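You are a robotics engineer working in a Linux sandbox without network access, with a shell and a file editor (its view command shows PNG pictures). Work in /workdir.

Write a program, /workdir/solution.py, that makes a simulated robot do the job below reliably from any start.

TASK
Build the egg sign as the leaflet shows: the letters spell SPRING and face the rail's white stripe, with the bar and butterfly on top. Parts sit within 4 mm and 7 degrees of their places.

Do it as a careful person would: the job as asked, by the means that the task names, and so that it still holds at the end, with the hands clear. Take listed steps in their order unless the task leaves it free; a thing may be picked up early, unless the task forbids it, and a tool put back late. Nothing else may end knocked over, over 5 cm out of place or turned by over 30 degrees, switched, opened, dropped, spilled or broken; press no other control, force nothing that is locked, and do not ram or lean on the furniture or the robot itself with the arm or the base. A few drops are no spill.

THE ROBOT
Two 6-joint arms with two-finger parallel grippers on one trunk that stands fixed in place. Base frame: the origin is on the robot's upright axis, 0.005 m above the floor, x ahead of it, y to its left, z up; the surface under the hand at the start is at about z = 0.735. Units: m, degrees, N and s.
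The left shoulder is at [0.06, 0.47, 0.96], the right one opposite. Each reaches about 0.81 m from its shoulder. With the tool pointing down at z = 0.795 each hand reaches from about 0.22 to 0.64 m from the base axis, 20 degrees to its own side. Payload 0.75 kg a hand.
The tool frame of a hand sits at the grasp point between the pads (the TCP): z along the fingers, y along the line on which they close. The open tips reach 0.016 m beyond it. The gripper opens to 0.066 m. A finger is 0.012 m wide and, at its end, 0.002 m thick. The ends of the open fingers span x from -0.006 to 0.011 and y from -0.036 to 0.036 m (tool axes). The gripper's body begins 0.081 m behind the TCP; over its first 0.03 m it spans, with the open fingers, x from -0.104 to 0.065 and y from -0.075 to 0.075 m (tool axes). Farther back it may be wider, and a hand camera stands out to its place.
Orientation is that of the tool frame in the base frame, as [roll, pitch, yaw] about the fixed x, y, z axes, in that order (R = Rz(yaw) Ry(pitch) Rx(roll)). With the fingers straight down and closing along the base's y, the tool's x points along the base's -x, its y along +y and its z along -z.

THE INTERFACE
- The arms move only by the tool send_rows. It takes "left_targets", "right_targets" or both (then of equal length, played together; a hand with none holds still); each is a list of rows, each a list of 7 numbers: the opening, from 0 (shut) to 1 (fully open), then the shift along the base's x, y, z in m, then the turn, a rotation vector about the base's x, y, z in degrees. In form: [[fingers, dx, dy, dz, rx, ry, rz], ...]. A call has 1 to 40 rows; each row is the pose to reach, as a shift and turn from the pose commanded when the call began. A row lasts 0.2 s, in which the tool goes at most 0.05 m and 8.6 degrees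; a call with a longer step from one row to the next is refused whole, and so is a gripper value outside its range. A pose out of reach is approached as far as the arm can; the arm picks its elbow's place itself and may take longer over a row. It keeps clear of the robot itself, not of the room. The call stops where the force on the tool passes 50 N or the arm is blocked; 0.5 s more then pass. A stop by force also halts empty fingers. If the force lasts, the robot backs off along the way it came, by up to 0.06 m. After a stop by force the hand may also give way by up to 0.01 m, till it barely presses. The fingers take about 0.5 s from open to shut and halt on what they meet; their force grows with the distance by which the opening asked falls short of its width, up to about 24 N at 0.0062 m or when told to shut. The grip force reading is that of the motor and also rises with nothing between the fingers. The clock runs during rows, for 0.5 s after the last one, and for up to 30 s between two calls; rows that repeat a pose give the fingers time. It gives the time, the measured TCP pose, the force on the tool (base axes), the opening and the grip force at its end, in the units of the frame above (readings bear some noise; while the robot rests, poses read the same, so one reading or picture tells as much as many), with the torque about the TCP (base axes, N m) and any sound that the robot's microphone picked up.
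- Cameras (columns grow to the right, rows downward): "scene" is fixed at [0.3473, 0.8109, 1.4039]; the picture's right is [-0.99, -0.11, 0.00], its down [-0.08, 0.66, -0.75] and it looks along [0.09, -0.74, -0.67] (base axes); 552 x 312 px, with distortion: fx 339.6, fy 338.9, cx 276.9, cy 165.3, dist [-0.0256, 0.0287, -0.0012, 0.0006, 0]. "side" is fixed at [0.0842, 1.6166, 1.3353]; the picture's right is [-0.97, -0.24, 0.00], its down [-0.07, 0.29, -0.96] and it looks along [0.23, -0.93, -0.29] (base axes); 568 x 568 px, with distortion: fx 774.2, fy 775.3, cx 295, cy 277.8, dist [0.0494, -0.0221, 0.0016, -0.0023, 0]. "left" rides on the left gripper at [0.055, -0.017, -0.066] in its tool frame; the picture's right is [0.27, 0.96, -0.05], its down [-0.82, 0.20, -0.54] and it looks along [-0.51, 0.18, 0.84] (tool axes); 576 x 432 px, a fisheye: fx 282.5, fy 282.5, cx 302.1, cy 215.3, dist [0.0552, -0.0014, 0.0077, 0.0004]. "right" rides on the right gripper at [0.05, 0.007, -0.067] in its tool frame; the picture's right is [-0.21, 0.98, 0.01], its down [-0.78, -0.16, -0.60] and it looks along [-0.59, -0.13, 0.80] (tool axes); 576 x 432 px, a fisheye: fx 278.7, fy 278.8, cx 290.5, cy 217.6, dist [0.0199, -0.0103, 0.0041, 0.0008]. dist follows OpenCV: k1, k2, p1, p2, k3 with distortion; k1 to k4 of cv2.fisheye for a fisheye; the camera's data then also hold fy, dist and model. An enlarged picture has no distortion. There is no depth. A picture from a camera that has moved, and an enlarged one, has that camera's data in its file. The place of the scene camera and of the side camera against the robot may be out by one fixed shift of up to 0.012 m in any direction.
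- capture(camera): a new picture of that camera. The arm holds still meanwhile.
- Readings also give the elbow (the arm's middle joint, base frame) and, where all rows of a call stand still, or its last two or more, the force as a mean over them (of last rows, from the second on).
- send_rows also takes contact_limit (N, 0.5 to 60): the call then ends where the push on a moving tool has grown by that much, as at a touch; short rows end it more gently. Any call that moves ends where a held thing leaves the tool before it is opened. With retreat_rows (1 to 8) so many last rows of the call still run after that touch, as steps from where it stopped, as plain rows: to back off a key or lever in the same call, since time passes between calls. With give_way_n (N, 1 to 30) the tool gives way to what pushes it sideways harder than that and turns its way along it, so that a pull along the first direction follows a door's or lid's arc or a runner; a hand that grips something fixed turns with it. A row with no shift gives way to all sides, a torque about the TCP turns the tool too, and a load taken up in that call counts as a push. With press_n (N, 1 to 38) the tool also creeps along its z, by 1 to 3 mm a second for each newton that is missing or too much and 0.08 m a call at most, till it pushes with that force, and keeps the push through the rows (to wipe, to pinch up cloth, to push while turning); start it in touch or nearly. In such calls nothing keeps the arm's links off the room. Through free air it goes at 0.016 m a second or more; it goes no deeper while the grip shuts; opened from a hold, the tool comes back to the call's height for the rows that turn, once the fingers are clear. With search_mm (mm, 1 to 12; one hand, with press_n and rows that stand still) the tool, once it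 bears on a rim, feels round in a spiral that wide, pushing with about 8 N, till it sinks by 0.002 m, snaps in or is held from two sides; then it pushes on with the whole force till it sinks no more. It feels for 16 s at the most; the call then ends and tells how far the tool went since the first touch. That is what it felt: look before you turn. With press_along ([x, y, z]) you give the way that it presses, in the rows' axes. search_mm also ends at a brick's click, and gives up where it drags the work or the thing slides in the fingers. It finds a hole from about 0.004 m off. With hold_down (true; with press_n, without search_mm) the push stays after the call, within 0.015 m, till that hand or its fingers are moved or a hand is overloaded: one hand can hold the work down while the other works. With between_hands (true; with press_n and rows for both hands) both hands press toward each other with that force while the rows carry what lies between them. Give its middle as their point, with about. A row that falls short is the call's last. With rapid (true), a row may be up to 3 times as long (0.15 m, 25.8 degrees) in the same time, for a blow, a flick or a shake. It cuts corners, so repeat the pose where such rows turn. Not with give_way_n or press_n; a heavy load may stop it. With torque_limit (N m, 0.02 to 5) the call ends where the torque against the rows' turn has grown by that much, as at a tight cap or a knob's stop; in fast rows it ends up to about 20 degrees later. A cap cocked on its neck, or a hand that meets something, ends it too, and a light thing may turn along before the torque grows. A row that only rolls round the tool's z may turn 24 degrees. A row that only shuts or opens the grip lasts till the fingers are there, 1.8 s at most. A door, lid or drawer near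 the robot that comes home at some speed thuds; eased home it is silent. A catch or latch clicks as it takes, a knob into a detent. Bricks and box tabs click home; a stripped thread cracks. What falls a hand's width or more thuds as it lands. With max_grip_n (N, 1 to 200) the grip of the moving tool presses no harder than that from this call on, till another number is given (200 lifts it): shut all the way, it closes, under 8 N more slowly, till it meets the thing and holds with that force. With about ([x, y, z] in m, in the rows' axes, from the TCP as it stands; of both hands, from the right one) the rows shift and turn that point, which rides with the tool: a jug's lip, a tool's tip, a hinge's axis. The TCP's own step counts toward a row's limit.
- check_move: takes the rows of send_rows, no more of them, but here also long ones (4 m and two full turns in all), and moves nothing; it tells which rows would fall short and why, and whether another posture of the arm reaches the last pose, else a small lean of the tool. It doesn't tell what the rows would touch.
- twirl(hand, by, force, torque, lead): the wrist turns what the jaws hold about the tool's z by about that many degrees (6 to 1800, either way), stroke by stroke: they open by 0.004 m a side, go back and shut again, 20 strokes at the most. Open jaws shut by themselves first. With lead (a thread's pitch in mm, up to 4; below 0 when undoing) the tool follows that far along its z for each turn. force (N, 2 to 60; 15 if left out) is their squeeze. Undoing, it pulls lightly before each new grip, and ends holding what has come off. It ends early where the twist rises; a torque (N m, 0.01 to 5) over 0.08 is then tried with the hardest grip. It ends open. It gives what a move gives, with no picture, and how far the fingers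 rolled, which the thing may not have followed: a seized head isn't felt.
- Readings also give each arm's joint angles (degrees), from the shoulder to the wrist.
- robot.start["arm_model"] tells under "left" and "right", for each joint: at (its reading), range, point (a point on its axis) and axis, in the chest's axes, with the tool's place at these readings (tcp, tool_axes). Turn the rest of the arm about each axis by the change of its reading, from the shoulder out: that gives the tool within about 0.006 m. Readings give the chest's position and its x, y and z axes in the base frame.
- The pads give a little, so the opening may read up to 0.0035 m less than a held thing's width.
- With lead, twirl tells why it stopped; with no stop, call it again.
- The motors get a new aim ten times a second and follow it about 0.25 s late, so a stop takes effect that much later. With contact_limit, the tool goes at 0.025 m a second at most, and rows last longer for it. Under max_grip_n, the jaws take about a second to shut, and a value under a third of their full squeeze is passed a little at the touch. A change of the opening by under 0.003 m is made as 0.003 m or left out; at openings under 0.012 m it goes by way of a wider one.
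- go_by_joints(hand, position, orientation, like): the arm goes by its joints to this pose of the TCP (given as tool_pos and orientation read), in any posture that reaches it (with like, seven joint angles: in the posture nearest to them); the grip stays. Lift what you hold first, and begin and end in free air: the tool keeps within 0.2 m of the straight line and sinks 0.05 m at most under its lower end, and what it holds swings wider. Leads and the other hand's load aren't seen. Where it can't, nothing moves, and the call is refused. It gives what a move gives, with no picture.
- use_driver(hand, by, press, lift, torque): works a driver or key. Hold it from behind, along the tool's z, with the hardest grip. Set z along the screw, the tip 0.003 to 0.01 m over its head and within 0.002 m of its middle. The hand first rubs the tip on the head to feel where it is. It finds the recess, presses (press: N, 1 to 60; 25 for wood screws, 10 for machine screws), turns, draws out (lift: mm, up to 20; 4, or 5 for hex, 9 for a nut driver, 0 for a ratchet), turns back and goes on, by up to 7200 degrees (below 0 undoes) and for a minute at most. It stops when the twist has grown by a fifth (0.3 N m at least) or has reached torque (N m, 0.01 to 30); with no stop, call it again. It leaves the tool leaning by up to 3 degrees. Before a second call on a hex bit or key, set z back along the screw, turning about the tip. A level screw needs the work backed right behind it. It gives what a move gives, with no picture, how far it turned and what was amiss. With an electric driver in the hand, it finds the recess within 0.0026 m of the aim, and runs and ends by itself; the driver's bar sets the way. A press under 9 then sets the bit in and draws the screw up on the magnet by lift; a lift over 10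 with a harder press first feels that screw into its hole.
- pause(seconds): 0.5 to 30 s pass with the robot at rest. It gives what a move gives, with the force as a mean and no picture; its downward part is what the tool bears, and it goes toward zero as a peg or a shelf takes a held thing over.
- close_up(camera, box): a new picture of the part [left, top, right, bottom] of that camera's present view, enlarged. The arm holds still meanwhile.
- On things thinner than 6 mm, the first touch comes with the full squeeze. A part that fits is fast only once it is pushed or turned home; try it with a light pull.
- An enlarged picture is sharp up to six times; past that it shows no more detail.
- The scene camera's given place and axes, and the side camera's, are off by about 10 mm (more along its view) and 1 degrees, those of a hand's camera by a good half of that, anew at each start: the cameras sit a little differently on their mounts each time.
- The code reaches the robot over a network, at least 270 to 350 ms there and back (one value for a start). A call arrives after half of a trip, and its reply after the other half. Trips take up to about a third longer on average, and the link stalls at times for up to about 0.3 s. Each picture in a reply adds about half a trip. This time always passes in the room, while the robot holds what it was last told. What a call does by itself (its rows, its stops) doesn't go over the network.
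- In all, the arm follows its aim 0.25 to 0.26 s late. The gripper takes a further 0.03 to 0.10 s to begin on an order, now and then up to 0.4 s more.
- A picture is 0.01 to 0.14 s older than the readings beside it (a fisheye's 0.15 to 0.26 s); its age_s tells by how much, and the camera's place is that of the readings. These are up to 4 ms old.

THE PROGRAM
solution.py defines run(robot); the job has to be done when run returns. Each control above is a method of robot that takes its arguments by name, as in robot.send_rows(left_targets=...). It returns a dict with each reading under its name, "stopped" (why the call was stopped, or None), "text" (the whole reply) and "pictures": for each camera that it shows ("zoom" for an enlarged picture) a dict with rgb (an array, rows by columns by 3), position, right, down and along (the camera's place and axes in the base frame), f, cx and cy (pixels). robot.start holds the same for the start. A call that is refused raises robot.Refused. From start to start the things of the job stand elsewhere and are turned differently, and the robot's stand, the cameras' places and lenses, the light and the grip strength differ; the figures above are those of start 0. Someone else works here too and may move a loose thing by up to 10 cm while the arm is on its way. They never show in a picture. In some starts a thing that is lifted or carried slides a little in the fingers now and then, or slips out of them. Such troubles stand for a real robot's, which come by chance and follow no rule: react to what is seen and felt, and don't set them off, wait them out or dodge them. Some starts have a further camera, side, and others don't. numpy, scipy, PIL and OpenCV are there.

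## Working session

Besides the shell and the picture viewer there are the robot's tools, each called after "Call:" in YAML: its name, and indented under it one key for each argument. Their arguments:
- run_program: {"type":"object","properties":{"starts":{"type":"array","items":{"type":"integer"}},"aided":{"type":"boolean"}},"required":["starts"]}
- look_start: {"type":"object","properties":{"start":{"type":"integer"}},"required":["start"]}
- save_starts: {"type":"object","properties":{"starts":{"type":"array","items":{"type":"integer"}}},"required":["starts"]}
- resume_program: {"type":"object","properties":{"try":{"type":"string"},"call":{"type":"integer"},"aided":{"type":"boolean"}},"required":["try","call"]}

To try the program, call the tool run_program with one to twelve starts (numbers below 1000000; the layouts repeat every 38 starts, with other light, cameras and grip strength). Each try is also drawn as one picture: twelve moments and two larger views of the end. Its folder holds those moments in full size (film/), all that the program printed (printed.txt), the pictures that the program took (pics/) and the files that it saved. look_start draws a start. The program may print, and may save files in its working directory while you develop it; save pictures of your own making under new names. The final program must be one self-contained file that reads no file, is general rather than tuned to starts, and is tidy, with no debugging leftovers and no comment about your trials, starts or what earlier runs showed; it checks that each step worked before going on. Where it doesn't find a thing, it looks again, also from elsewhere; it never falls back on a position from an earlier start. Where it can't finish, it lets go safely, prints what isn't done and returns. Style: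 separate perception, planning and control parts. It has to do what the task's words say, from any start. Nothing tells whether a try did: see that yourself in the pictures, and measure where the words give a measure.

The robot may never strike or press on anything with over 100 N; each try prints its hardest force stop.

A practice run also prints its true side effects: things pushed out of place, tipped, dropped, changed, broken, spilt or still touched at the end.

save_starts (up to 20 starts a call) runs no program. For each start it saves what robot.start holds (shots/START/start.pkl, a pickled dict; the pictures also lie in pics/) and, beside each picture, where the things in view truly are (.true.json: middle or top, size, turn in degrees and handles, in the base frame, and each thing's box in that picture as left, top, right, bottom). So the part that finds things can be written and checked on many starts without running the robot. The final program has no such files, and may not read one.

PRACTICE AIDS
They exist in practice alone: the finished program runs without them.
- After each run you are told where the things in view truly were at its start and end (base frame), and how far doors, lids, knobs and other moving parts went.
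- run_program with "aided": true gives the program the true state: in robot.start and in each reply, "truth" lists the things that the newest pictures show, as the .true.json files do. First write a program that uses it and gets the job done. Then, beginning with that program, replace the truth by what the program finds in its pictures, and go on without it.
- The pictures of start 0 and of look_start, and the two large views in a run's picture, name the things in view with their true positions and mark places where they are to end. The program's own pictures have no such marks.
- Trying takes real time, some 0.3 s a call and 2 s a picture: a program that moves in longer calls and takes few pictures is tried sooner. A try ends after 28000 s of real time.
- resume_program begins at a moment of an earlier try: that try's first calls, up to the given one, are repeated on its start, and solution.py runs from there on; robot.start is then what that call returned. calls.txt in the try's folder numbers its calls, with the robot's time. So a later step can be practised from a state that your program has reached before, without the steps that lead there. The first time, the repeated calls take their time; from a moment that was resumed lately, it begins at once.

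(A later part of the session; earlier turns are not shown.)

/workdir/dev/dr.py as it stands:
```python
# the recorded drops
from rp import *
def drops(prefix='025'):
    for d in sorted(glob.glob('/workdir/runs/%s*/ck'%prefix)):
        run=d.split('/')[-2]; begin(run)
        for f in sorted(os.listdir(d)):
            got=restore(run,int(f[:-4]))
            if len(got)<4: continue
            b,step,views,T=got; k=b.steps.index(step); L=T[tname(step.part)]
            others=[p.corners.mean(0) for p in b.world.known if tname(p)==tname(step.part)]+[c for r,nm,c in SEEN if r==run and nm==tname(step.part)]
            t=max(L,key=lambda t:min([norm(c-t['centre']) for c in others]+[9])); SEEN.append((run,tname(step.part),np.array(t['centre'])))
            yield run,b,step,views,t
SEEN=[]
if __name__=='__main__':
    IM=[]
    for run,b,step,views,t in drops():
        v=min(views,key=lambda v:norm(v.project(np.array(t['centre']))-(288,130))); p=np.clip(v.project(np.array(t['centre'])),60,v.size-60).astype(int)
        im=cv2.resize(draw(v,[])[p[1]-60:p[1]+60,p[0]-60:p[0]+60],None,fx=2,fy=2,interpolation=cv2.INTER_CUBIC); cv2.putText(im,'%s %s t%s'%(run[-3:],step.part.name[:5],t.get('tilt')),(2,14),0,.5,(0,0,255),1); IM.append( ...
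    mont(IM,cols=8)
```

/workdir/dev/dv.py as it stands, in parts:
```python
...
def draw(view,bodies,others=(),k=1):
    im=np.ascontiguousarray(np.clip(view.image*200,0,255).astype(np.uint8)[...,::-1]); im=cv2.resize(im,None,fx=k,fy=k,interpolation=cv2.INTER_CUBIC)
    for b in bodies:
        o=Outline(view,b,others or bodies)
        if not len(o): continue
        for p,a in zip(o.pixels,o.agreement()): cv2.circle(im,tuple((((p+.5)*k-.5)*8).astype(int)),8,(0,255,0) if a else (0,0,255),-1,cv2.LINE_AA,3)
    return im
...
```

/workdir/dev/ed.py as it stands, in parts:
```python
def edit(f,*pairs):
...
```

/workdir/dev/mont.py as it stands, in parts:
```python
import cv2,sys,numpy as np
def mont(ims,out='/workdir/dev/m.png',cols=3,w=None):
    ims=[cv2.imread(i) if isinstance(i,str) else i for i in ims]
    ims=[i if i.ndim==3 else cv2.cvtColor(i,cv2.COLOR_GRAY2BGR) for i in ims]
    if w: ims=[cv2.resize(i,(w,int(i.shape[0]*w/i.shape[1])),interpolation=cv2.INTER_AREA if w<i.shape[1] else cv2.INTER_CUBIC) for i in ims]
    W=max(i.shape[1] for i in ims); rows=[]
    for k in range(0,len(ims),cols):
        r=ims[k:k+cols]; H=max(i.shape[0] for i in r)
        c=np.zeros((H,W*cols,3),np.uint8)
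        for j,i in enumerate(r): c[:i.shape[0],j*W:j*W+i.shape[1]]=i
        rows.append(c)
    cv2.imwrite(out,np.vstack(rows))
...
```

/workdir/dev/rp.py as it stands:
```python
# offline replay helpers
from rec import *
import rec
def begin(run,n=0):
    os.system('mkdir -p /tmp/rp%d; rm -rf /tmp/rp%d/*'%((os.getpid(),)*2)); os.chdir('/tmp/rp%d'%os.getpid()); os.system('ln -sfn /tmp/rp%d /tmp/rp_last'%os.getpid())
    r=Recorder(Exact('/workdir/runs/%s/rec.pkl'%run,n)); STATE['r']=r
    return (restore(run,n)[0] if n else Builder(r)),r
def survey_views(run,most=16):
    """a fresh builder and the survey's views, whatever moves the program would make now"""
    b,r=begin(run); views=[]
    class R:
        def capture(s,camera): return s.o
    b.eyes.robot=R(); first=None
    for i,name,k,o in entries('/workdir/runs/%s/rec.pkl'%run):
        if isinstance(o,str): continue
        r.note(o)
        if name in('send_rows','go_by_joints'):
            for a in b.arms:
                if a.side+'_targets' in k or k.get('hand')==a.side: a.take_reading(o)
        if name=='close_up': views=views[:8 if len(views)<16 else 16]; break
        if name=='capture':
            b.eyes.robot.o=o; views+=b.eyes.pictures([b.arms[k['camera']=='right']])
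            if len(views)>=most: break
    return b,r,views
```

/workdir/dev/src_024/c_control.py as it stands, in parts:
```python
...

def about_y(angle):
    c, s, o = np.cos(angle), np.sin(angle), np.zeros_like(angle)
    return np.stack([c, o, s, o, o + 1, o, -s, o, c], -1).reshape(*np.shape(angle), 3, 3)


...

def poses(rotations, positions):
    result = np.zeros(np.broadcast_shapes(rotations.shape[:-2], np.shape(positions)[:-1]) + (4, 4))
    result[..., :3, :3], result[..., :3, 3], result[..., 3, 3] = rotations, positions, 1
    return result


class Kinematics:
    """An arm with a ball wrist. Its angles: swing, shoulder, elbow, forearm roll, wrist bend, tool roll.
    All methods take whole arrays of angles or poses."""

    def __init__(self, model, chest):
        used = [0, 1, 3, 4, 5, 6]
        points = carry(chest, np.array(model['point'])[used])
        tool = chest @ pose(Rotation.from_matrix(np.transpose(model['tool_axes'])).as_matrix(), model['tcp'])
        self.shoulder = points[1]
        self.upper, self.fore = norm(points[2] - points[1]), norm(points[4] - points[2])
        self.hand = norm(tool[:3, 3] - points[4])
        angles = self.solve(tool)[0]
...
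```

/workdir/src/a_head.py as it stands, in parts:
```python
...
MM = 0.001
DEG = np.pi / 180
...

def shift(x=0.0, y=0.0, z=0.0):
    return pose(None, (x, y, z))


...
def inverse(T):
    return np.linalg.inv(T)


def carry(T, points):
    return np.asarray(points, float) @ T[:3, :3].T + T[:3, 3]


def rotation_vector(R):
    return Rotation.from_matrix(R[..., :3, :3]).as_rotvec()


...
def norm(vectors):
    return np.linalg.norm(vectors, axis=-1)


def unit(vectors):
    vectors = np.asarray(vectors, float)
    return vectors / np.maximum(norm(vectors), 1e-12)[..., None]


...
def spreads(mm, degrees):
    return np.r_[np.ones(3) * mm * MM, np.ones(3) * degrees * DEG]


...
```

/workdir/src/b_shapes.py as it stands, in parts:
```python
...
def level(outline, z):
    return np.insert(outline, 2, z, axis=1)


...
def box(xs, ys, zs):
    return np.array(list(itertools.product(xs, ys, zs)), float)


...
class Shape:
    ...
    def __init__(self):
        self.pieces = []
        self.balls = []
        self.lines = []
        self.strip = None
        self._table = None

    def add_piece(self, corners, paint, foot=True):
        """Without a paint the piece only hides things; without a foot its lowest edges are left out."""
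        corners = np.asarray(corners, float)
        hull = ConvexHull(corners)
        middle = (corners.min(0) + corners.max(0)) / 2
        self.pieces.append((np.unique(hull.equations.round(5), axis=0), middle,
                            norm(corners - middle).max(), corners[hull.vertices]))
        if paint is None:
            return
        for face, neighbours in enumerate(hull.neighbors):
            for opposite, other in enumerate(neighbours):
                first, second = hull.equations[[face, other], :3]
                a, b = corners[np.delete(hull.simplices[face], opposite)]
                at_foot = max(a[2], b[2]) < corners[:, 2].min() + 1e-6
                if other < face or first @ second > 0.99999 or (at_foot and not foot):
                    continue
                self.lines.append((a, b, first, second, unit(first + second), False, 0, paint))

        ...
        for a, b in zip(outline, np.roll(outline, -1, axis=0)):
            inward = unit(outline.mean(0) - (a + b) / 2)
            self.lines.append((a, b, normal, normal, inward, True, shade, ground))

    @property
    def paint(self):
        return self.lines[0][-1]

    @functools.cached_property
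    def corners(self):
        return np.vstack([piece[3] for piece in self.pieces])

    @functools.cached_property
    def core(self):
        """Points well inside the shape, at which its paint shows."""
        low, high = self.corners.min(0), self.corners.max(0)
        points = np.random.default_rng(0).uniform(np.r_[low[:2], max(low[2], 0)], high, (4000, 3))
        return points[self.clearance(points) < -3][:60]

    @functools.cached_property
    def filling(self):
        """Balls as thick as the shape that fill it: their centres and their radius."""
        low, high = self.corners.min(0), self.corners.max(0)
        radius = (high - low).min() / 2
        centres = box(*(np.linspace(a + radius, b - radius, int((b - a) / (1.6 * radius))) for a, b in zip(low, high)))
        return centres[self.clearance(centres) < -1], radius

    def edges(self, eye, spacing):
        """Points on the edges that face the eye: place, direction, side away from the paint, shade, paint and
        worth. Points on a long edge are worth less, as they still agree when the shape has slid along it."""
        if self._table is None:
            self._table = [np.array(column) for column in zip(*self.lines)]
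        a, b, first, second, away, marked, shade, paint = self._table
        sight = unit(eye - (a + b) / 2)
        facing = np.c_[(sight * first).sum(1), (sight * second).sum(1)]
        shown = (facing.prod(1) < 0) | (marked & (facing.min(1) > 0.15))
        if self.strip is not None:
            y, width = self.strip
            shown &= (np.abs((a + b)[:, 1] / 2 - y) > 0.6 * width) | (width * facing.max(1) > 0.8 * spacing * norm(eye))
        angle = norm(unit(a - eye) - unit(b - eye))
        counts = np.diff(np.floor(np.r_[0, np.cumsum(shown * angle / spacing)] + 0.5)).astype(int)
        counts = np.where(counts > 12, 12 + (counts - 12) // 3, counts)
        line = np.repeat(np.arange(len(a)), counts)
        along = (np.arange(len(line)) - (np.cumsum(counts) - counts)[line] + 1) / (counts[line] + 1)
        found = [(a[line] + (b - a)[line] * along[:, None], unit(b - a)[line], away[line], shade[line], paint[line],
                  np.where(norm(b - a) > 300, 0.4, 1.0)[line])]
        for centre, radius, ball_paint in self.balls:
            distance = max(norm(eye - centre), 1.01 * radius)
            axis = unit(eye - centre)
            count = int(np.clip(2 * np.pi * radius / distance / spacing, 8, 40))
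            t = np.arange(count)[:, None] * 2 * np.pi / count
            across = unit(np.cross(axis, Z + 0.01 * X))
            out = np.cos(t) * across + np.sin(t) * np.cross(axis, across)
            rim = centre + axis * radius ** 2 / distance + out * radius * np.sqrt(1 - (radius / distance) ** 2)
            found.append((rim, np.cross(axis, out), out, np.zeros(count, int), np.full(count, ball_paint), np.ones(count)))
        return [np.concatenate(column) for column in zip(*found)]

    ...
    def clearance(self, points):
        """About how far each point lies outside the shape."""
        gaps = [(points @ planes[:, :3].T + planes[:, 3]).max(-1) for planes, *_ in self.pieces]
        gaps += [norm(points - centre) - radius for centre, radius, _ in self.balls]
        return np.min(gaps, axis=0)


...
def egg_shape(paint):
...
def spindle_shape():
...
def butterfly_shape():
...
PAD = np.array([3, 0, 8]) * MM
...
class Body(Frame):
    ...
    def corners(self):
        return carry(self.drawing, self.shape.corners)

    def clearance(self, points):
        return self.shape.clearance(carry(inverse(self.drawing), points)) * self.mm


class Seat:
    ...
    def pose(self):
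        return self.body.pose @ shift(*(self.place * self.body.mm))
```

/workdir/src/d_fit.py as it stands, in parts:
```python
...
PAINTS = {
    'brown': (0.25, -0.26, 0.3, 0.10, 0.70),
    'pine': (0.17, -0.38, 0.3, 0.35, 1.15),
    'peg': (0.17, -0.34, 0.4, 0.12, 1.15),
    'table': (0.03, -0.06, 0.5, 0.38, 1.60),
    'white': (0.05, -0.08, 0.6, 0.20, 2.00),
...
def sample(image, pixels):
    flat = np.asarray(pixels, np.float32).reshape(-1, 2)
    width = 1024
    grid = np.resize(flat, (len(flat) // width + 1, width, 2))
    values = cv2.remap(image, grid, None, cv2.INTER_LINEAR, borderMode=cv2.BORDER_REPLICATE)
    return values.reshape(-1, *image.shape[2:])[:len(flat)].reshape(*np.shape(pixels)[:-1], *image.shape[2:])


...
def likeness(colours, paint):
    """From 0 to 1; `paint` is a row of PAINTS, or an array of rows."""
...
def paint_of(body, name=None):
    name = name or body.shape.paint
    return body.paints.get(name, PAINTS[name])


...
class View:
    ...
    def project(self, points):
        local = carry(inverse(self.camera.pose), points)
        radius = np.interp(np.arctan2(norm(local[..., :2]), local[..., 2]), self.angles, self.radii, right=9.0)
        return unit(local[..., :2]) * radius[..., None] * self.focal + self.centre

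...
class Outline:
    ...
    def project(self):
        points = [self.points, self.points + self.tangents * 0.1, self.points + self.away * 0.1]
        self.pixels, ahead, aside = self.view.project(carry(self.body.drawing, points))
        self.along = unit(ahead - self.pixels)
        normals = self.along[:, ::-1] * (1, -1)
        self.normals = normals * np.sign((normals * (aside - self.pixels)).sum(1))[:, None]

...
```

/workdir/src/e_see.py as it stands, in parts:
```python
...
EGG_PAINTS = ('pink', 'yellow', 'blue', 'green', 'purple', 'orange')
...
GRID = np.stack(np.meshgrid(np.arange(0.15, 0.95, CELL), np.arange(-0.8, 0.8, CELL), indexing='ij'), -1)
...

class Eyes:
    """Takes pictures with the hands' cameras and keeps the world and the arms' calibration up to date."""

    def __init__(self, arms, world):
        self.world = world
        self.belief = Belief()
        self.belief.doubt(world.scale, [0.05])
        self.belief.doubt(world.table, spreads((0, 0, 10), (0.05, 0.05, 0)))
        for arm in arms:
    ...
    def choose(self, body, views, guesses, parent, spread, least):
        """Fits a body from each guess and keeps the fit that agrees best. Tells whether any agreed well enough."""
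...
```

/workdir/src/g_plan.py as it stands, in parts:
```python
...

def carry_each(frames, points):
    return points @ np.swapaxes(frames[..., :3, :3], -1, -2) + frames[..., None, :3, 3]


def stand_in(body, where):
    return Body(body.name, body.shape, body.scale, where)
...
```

```bash
cd /workdir && export OMP_NUM_THREADS=1 && cat > /tmp/e.py <<'EOF'
import sys; sys.path.insert(0,'/workdir/dev')
from ed import edit
edit('b_shapes.py',('''        self.lines = []
''','''        self.lines = []
        self.pegs = []
'''),
('''        if paint is None:
            return
''','''        self.pegs += [hull.equations] * (paint == 'peg')
        if paint is None:
            return
'''),
('''    def edges(self, eye, spacing):''','''    @functools.cached_property
    def skin(self):
        """Points spread over the surface, and their normals: of the painted body and of the bare pegs."""
        points = np.random.default_rng(0).uniform(self.corners.min(0) - 1, self.corners.max(0) + 1, (9000, 3))
        points = points[np.abs(self.clearance(points) + 0.3) < 0.3]
        normals = unit(np.stack([self.clearance(points + 0.01 * axis) - self.clearance(points) for axis in (X, Y, Z)], 1))
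        bare = np.any([(points @ planes[:, :3].T + planes[:, 3]).max(1) < 0 for planes in self.pegs], axis=0)
        return {self.paint: (points[~bare][:110], normals[~bare][:110]), 'peg': (points[bare][:30], normals[bare][:30])}

    def edges(self, eye, spacing):'''))
edit('g_plan.py',('''def carry_each(frames, points):
    return points @ np.swapaxes(frames[..., :3, :3], -1, -2) + frames[..., None, :3, 3]


''',''))
edit('c_control.py',(('def about_y(','class Kinematics'),''))
edit('a_head.py',('''def rotation_vector(''','''def carry_each(frames, points):
    return points @ np.swapaxes(frames[..., :3, :3], -1, -2) + frames[..., None, :3, 3]


def rotation_vector('''),('''def shift(''','''def poses(rotations, positions):
    result = np.zeros(np.broadcast_shapes(rotations.shape[:-2], np.shape(positions)[:-1]) + (4, 4))
    result[..., :3, :3], result[..., :3, 3], result[..., 3, 3] = rotations, positions, 1
    return result


def about_y(angle):
    c, s, o = np.cos(angle), np.sin(angle), np.zeros_like(angle)
    return np.stack([c, o, s, o, o + 1, o, -s, o, c], -1).reshape(*np.shape(angle), 3, 3)


def about_z(angle):
    c, s, o = np.cos(angle), np.sin(angle), np.zeros_like(angle)
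    return np.stack([c, -s, o, s, c, o, o, o, o + 1], -1).reshape(*np.shape(angle), 3, 3)


def shift('''))
edit('e_see.py',('''class Eyes:''','''class Hunt:
    """Seeks a small part that may be turned any way, by how well its surface would cover specks of its paints."""

    def __init__(self, part, views):
        self.part, self.views = part, views
        self.specks = {}
        for view, paint in itertools.product(views, part.shape.skin):
            like = likeness(view.image, paint_of(part, paint))
            width = (0.06 if paint in EGG_PAINTS else 0.025) * view.focal[0] / norm(view.camera.position - part.position)
            specks = cv2.morphologyEx(like, cv2.MORPH_TOPHAT, np.ones((int(min(width, 400)) | 1,) * 2, np.uint8))
            other = 1 - np.maximum(like, likeness(view.image, PAINTS['black']))
            self.specks[view, paint] = np.pad((specks - 0.5 * other)[1:-1, 1:-1], 1)

    def rate(self, places):
        total = np.zeros(len(places))
        for (view, paint), specks in self.specks.items():
            points, normals = self.part.shape.skin[paint]
            sight = np.einsum('nij,ni->nj', places[:, :3, :3], unit(view.camera.position - places[:, :3, 3]))
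            covered = sample(specks, view.project(carry_each(places, points * self.part.mm)))
            total += (covered * np.maximum(sight @ normals.T, 0)).mean(1) * (4 if paint in EGG_PAINTS else 1)
        return total

    def best(self, places, count):
        """The likeliest of these poses that differ from each other."""
        places, kept = places[np.argsort(-self.rate(places))], []
        while len(places) and len(kept) < count:
            kept.append(places[0])
            places = places[norm(places[:, :3, 3] - places[0, :3, 3]) > 8 * MM]
        return kept

    def on_table(self, height):
        """The likeliest poses on the table or on what stands there: random ones, improved step by step."""
        random = np.random.default_rng(0)
        cells = np.vstack([level(GRID.reshape(-1, 2), height + z) for z in np.arange(4, 60, 6) * MM])
        places = []
        for paint, (points, _) in self.part.shape.skin.items():
            odds = np.maximum(sum(sample(self.specks[view, paint], view.project(cells)) for view in self.views), 1e-3) ** 6.0
            turned = Rotation.from_quat(random.normal(size=(6000, 4)))
            spots = random.choice(cells, 6000, p=odds / odds.sum())
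            places.append(poses(turned.as_matrix(), spots - turned.apply(random.choice(points, 6000) * self.part.mm)))
        places = np.concatenate(places)
        scores = self.rate(places)
        middle = shift(*(self.part.shape.core.mean(0) * self.part.mm))
        for stride in np.geomspace(1, 0.2, 60):
            keep = np.argsort(-scores)[:int(600 * stride)]
            places, scores = places[keep], scores[keep]
            steps = random.normal(size=(len(keep), 6)) * spreads(5, 18) * stride
            tried = places @ middle @ poses(Rotation.from_rotvec(steps[:, 3:]).as_matrix(), steps[:, :3]) @ inverse(middle)
            rated = self.rate(tried)
            places[rated > scores] = tried[rated > scores]
            scores = np.maximum(rated, scores)
        return self.best(places, 12)

    def in_hand(self):
        """The likeliest poses between the pads that hold the part."""
        pad = self.part.parent.pose @ shift(*PAD)
        slides = box(np.arange(-24, 25, 3), [0], np.arange(-24, 25, 3)) * MM
        slips = poses(about_y(np.arange(0, 360, 6) * DEG), np.zeros(3))[:, None] @ poses(np.eye(3), slides)
        return self.best(pad @ slips.reshape(-1, 4, 4) @ inverse(pad) @ self.part.pose, 10)


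class Eyes:'''))
EOF
python /tmp/e.py; cd dev; cat > t27.py <<'EOF'
from dr import *
IM=[]; LG=[]
dv.log=lambda w,**k:LG.append(k)
for i,(run,b,step,views,t) in enumerate(drops()):
    if i%2!=int(sys.argv[1]): continue
    p=step.part; w=b.world; p.shape=spindle_shape() if p in w.spindles else butterfly_shape() if p is w.butterfly else egg_shape(p.shape.paint); t0=time.time()
    mid=(p.shape.corners.min(0)+p.shape.corners.max(0))/2*p.mm; c=np.array(t['centre'])
    G=Hunt(p,views).on_table(w.height); t1=time.time()
    ok=b.eyes.choose(p,views,[(1.,g) for g in G],w.table,spreads(3,8),.6)
    print(i,run[-3:],p.name,'%.0fs+%.0f'%(t1-t0,time.time()-t1),[int(norm(carry(g,mid)-c)/MM) for g in G[:8]],'%.2f'%LG[-1]['share'],ok and int(norm(carry(p.pose,mid)-c)/MM),'tilt %.0f/%d'%(np.arccos(p.pose[2,2])/DEG,t['tilt']))
    v=min(views,key=lambda v:norm(v.project(c)-(288,130))); q=np.clip(v.project(c),60,v.size-60).astype(int)
    im=draw(v,[p],[p],k=2)[2*q[1]-120:2*q[1]+120,2*q[0]-120:2*q[0]+120].copy(); cv2.putText(im,'%d %s'%(i,p.name[:5]),(2,14),0,.5,(0,0,255),1); cv2.imwrite('/tmp/d%02d.png'%i,im)
EOF
python t27.py 0 > /tmp/o.txt & python t27.py 1 > /tmp/o2.txt; wait; sort -n /tmp/o.txt /tmp/o2.txt; python mont.py 8 240 /tmp/d??.png
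```

```text
0 127 egg S 3s+0 [779, 764, 792, 742, 720, 754, 776, 802] 0.60 False tilt 1/93
1 127 spindle 1 3s+0 [587, 548, 543, 505, 519, 562, 513, 506] 0.60 False tilt 0/98
2 127 butterfly 3s+1 [8, 20, 526, 537, 507, 527, 560, 519] 0.70 18 tilt 129/90
3 127 egg P 3s+0 [340, 334, 352, 339, 326, 363, 370, 316] 0.60 False tilt 19/90
4 127 egg I 3s+0 [8, 6, 6, 7, 8, 11] 0.93 5 tilt 92/92
5 127 egg G 3s+0 [60, 176, 161, 119, 70, 85, 152, 160] 0.60 False tilt 2/90
6 127 egg R 3s+1 [3, 3, 7, 11, 8, 9, 20, 9] 0.91 3 tilt 62/62
7 129 egg S 2s+1 [31, 41, 15, 13, 19, 9, 9, 30] 0.77 7 tilt 67/95
8 129 spindle 1 3s+1 [299, 320, 327, 296, 288, 300, 303, 327] 0.72 327 tilt 96/90
9 129 butterfly 2s+1 [16, 22, 51, 9, 557, 25, 527, 551] 0.92 12 tilt 101/97
10 129 egg P 3s+1 [24, 49, 16, 32, 9, 13, 34, 72] 0.97 14 tilt 83/86
11 129 spindle 2 3s+1 [81, 73, 34, 89, 76, 49, 38, 29] 0.72 50 tilt 109/90
12 129 egg I 3s+0 [77, 76, 67, 57, 47, 41, 34, 48] 0.60 False tilt 4/30
13 129 egg R 2s+1 [170, 173, 176, 175, 174, 170, 180, 183] 0.77 177 tilt 128/90
14 131 egg S 3s+0 [6, 7, 8, 7, 10, 16, 11] 0.92 6 tilt 90/90
15 131 spindle 1 3s+1 [361, 362, 374, 345, 377, 363, 354, 327] 0.60 False tilt 8/90
16 131 butterfly 3s+1 [16, 5, 21, 16, 5, 19, 19, 8] 0.86 5 tilt 93/90
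17 131 egg P 2s+0 [166, 161, 172, 154, 186, 149, 289, 225] 0.60 False tilt 0/90
18 131 spindle 2 2s+1 [415, 401, 398, 379, 423, 365, 349, 485] 0.60 False tilt 27/99
19 131 egg I 2s+1 [18, 8, 12, 12, 19, 25, 17, 20] 0.99 12 tilt 89/90
20 131 egg G 2s+0 [9, 20, 47, 11, 25, 175, 37, 181] 0.66 23 tilt 110/90
21 131 egg R 2s+1 [26, 35, 16, 10, 46, 12, 23, 45] 0.75 9 tilt 69/0
22 132 spindle 1 2s+0 [271, 248, 264, 258, 243, 166, 265, 193] 0.60 False tilt 1/90
23 132 butterfly 2s+1 [3, 5, 13, 4, 9, 8, 13, 11] 0.91 4 tilt 94/90
24 132 egg P 2s+0 [259, 508, 255, 247, 7, 239, 243, 466] 0.95 8 tilt 130/90
25 132 spindle 2 3s+1 [105, 107, 97, 100, 315, 106, 306, 110] 0.86 103 tilt 90/90
26 132 egg I 2s+1 [109, 107, 109, 109, 103, 108, 106, 110] 0.60 100 tilt 152/90
27 132 egg G 2s+0 [71, 39, 51, 61, 49, 67, 32, 56] 0.60 False tilt 0/90
28 132 egg R 2s+1 [9, 12, 3, 11, 13, 16, 2, 5] 1.00 5 tilt 91/90
```

View /workdir/dev/m.png

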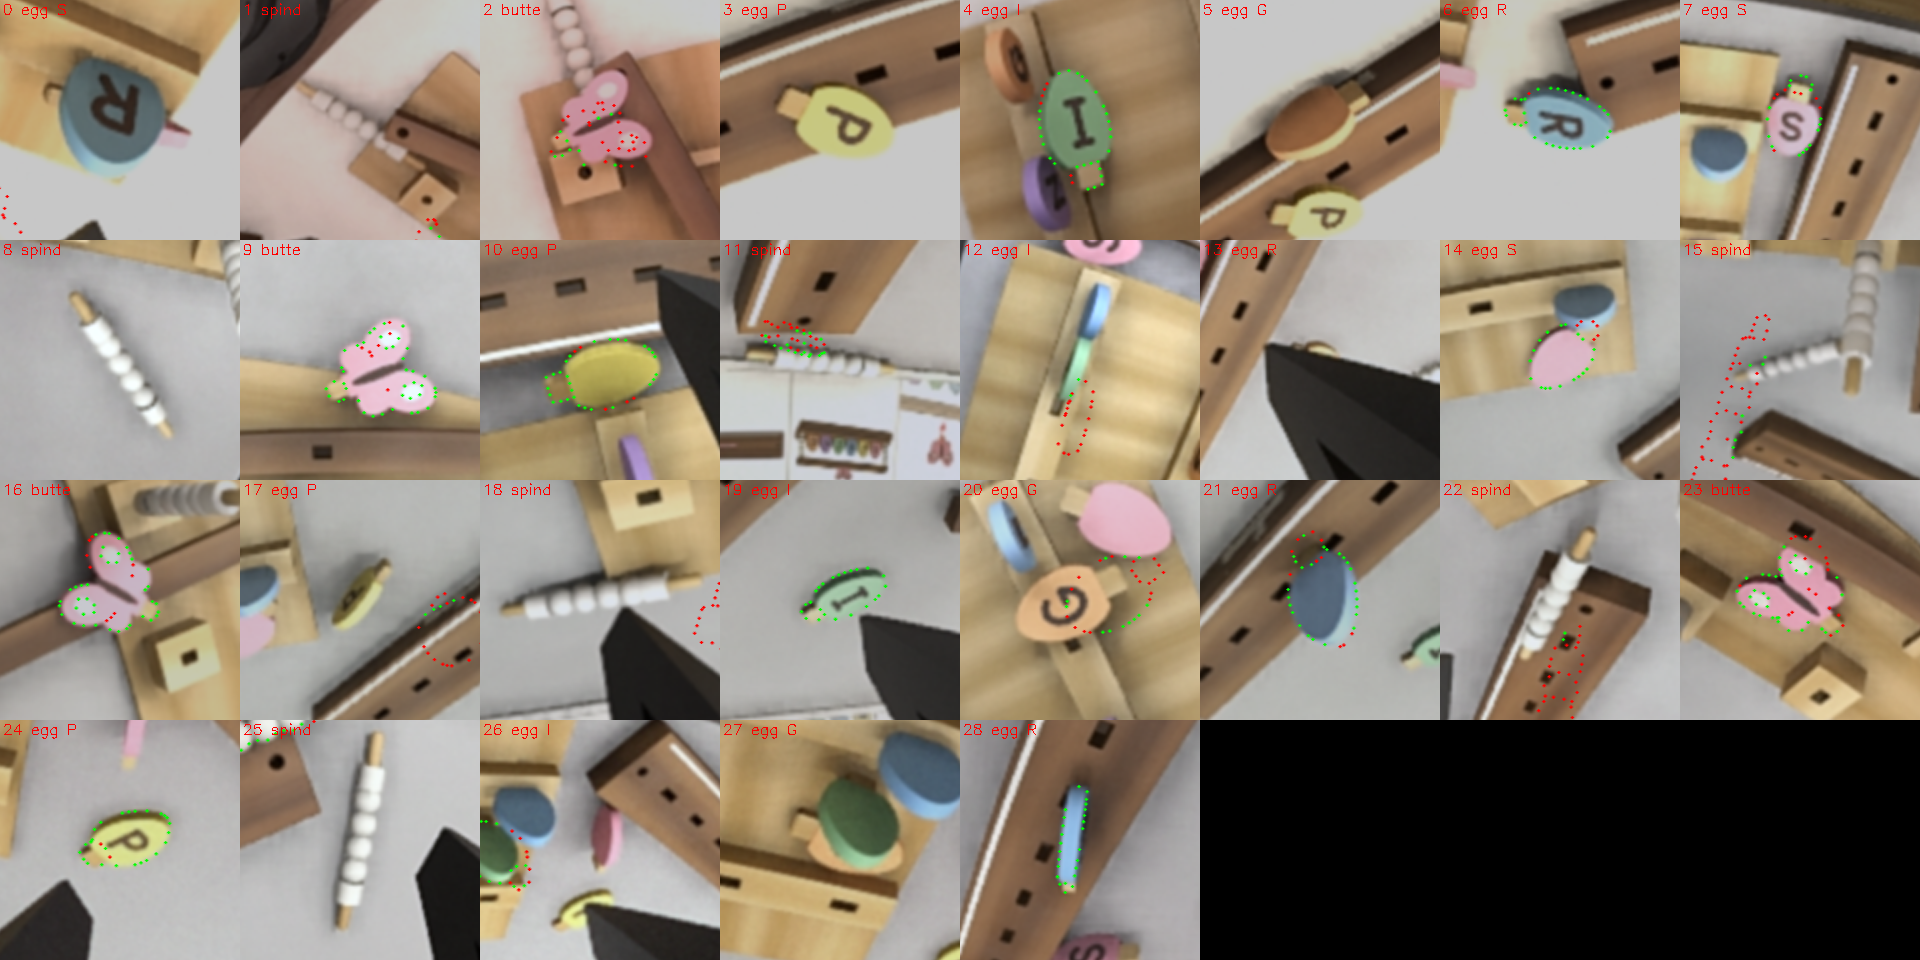

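```bash
cd /workdir/dev; export OMP_NUM_THREADS=1; cat > t28.py <<'EOF'
from dr import *
IM=[]
for i,(run,b,step,views,t) in enumerate(drops()):
    if i not in map(int,sys.argv[1:]): continue
    p=step.part; w=b.world; p.shape=spindle_shape() if p in w.spindles else butterfly_shape() if p is w.butterfly else egg_shape(p.shape.paint)
    h=Hunt(p,views); c=np.array(t['centre']); v=min(views,key=lambda v:norm(v.project(c)-(288,130)))
    IM+=[draw(v,[])]+[cv2.cvtColor(np.uint8(np.clip(h.specks[v,k]+.5,0,1.5)*170),cv2.COLOR_GRAY2BGR) for k in p.shape.skin]
mont(IM,cols=6,w=330)
EOF
python t28.py 3 5 8 17 18 22
```

```text
(no output)
```

View /workdir/dev/m.png

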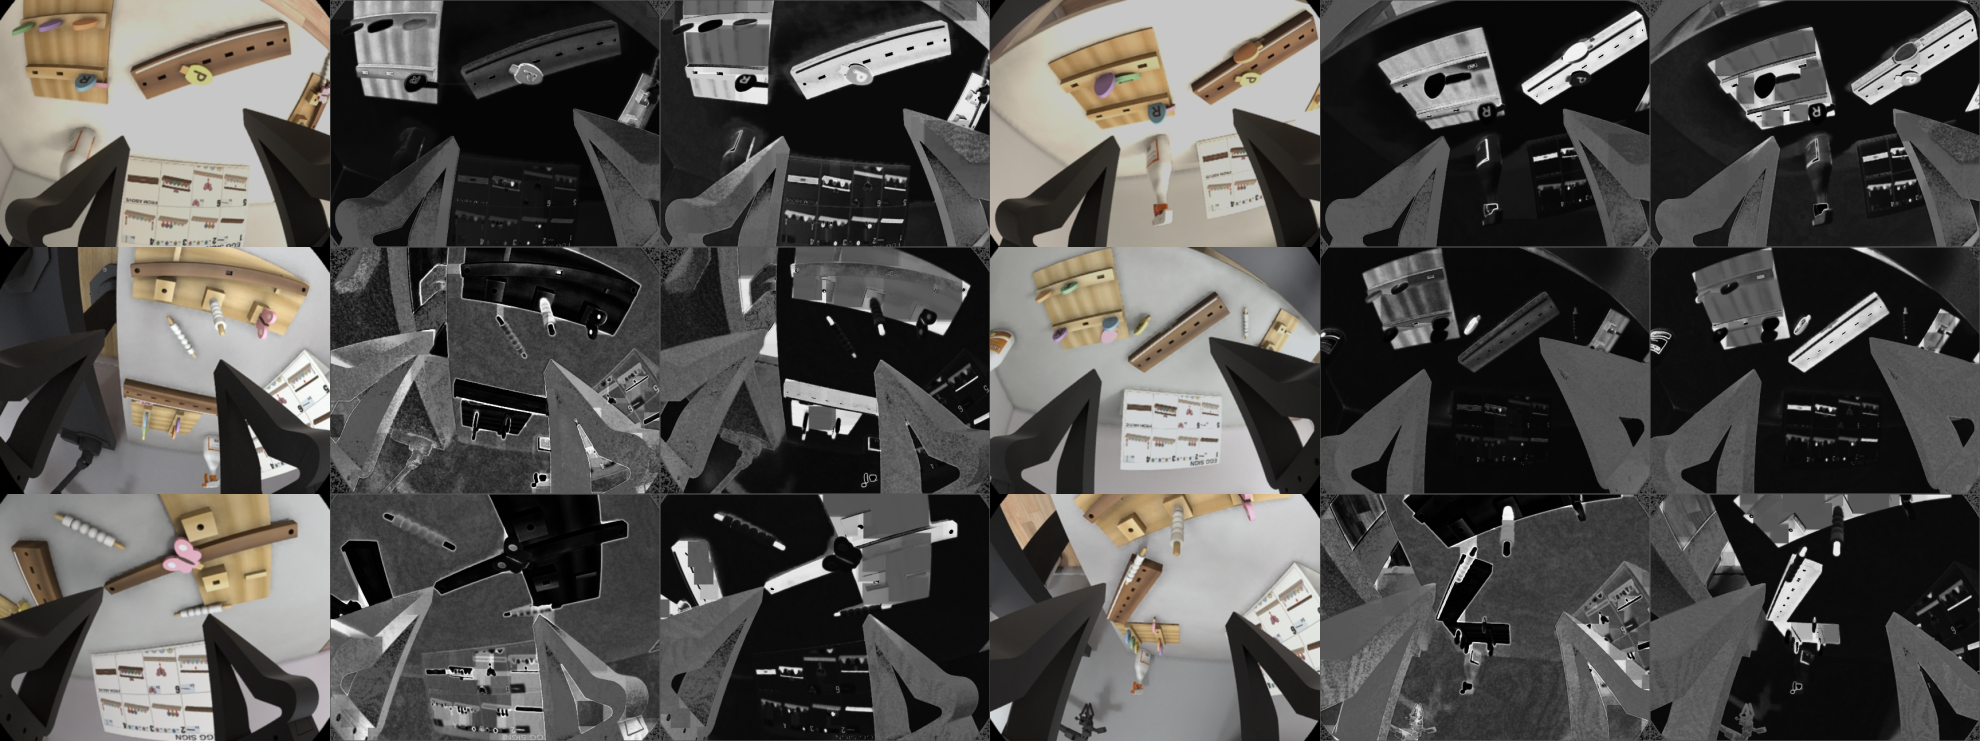

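```bash
cd /workdir; ls; wc -l src/*.py; ls runs | tail -30; df -h . | tail -1
```

```text
dev
pics
runs
shots
solution.py
src
start0
   165 src/a_head.py
   363 src/b_shapes.py
   319 src/c_control.py
   372 src/d_fit.py
   440 src/e_see.py
   197 src/f_room.py
   415 src/g_plan.py
   505 src/h_task.py
  2776 total
023_start114
023_start115
024_start116
024_start118
024_start121
024_start123
024_start125
024_start126
025_start127
025_start128
025_start129
025_start130
025_start131
025_start132
026_start128
026_start147
026_start162
026_start165
026_start167
026_start168
026_start169
026_start170
026_start171
026_start172
026_start173
026_start175
027_start162
027_start167
027_start169
027_start171
/dev/vda        252G   18G   64G  22% /
```

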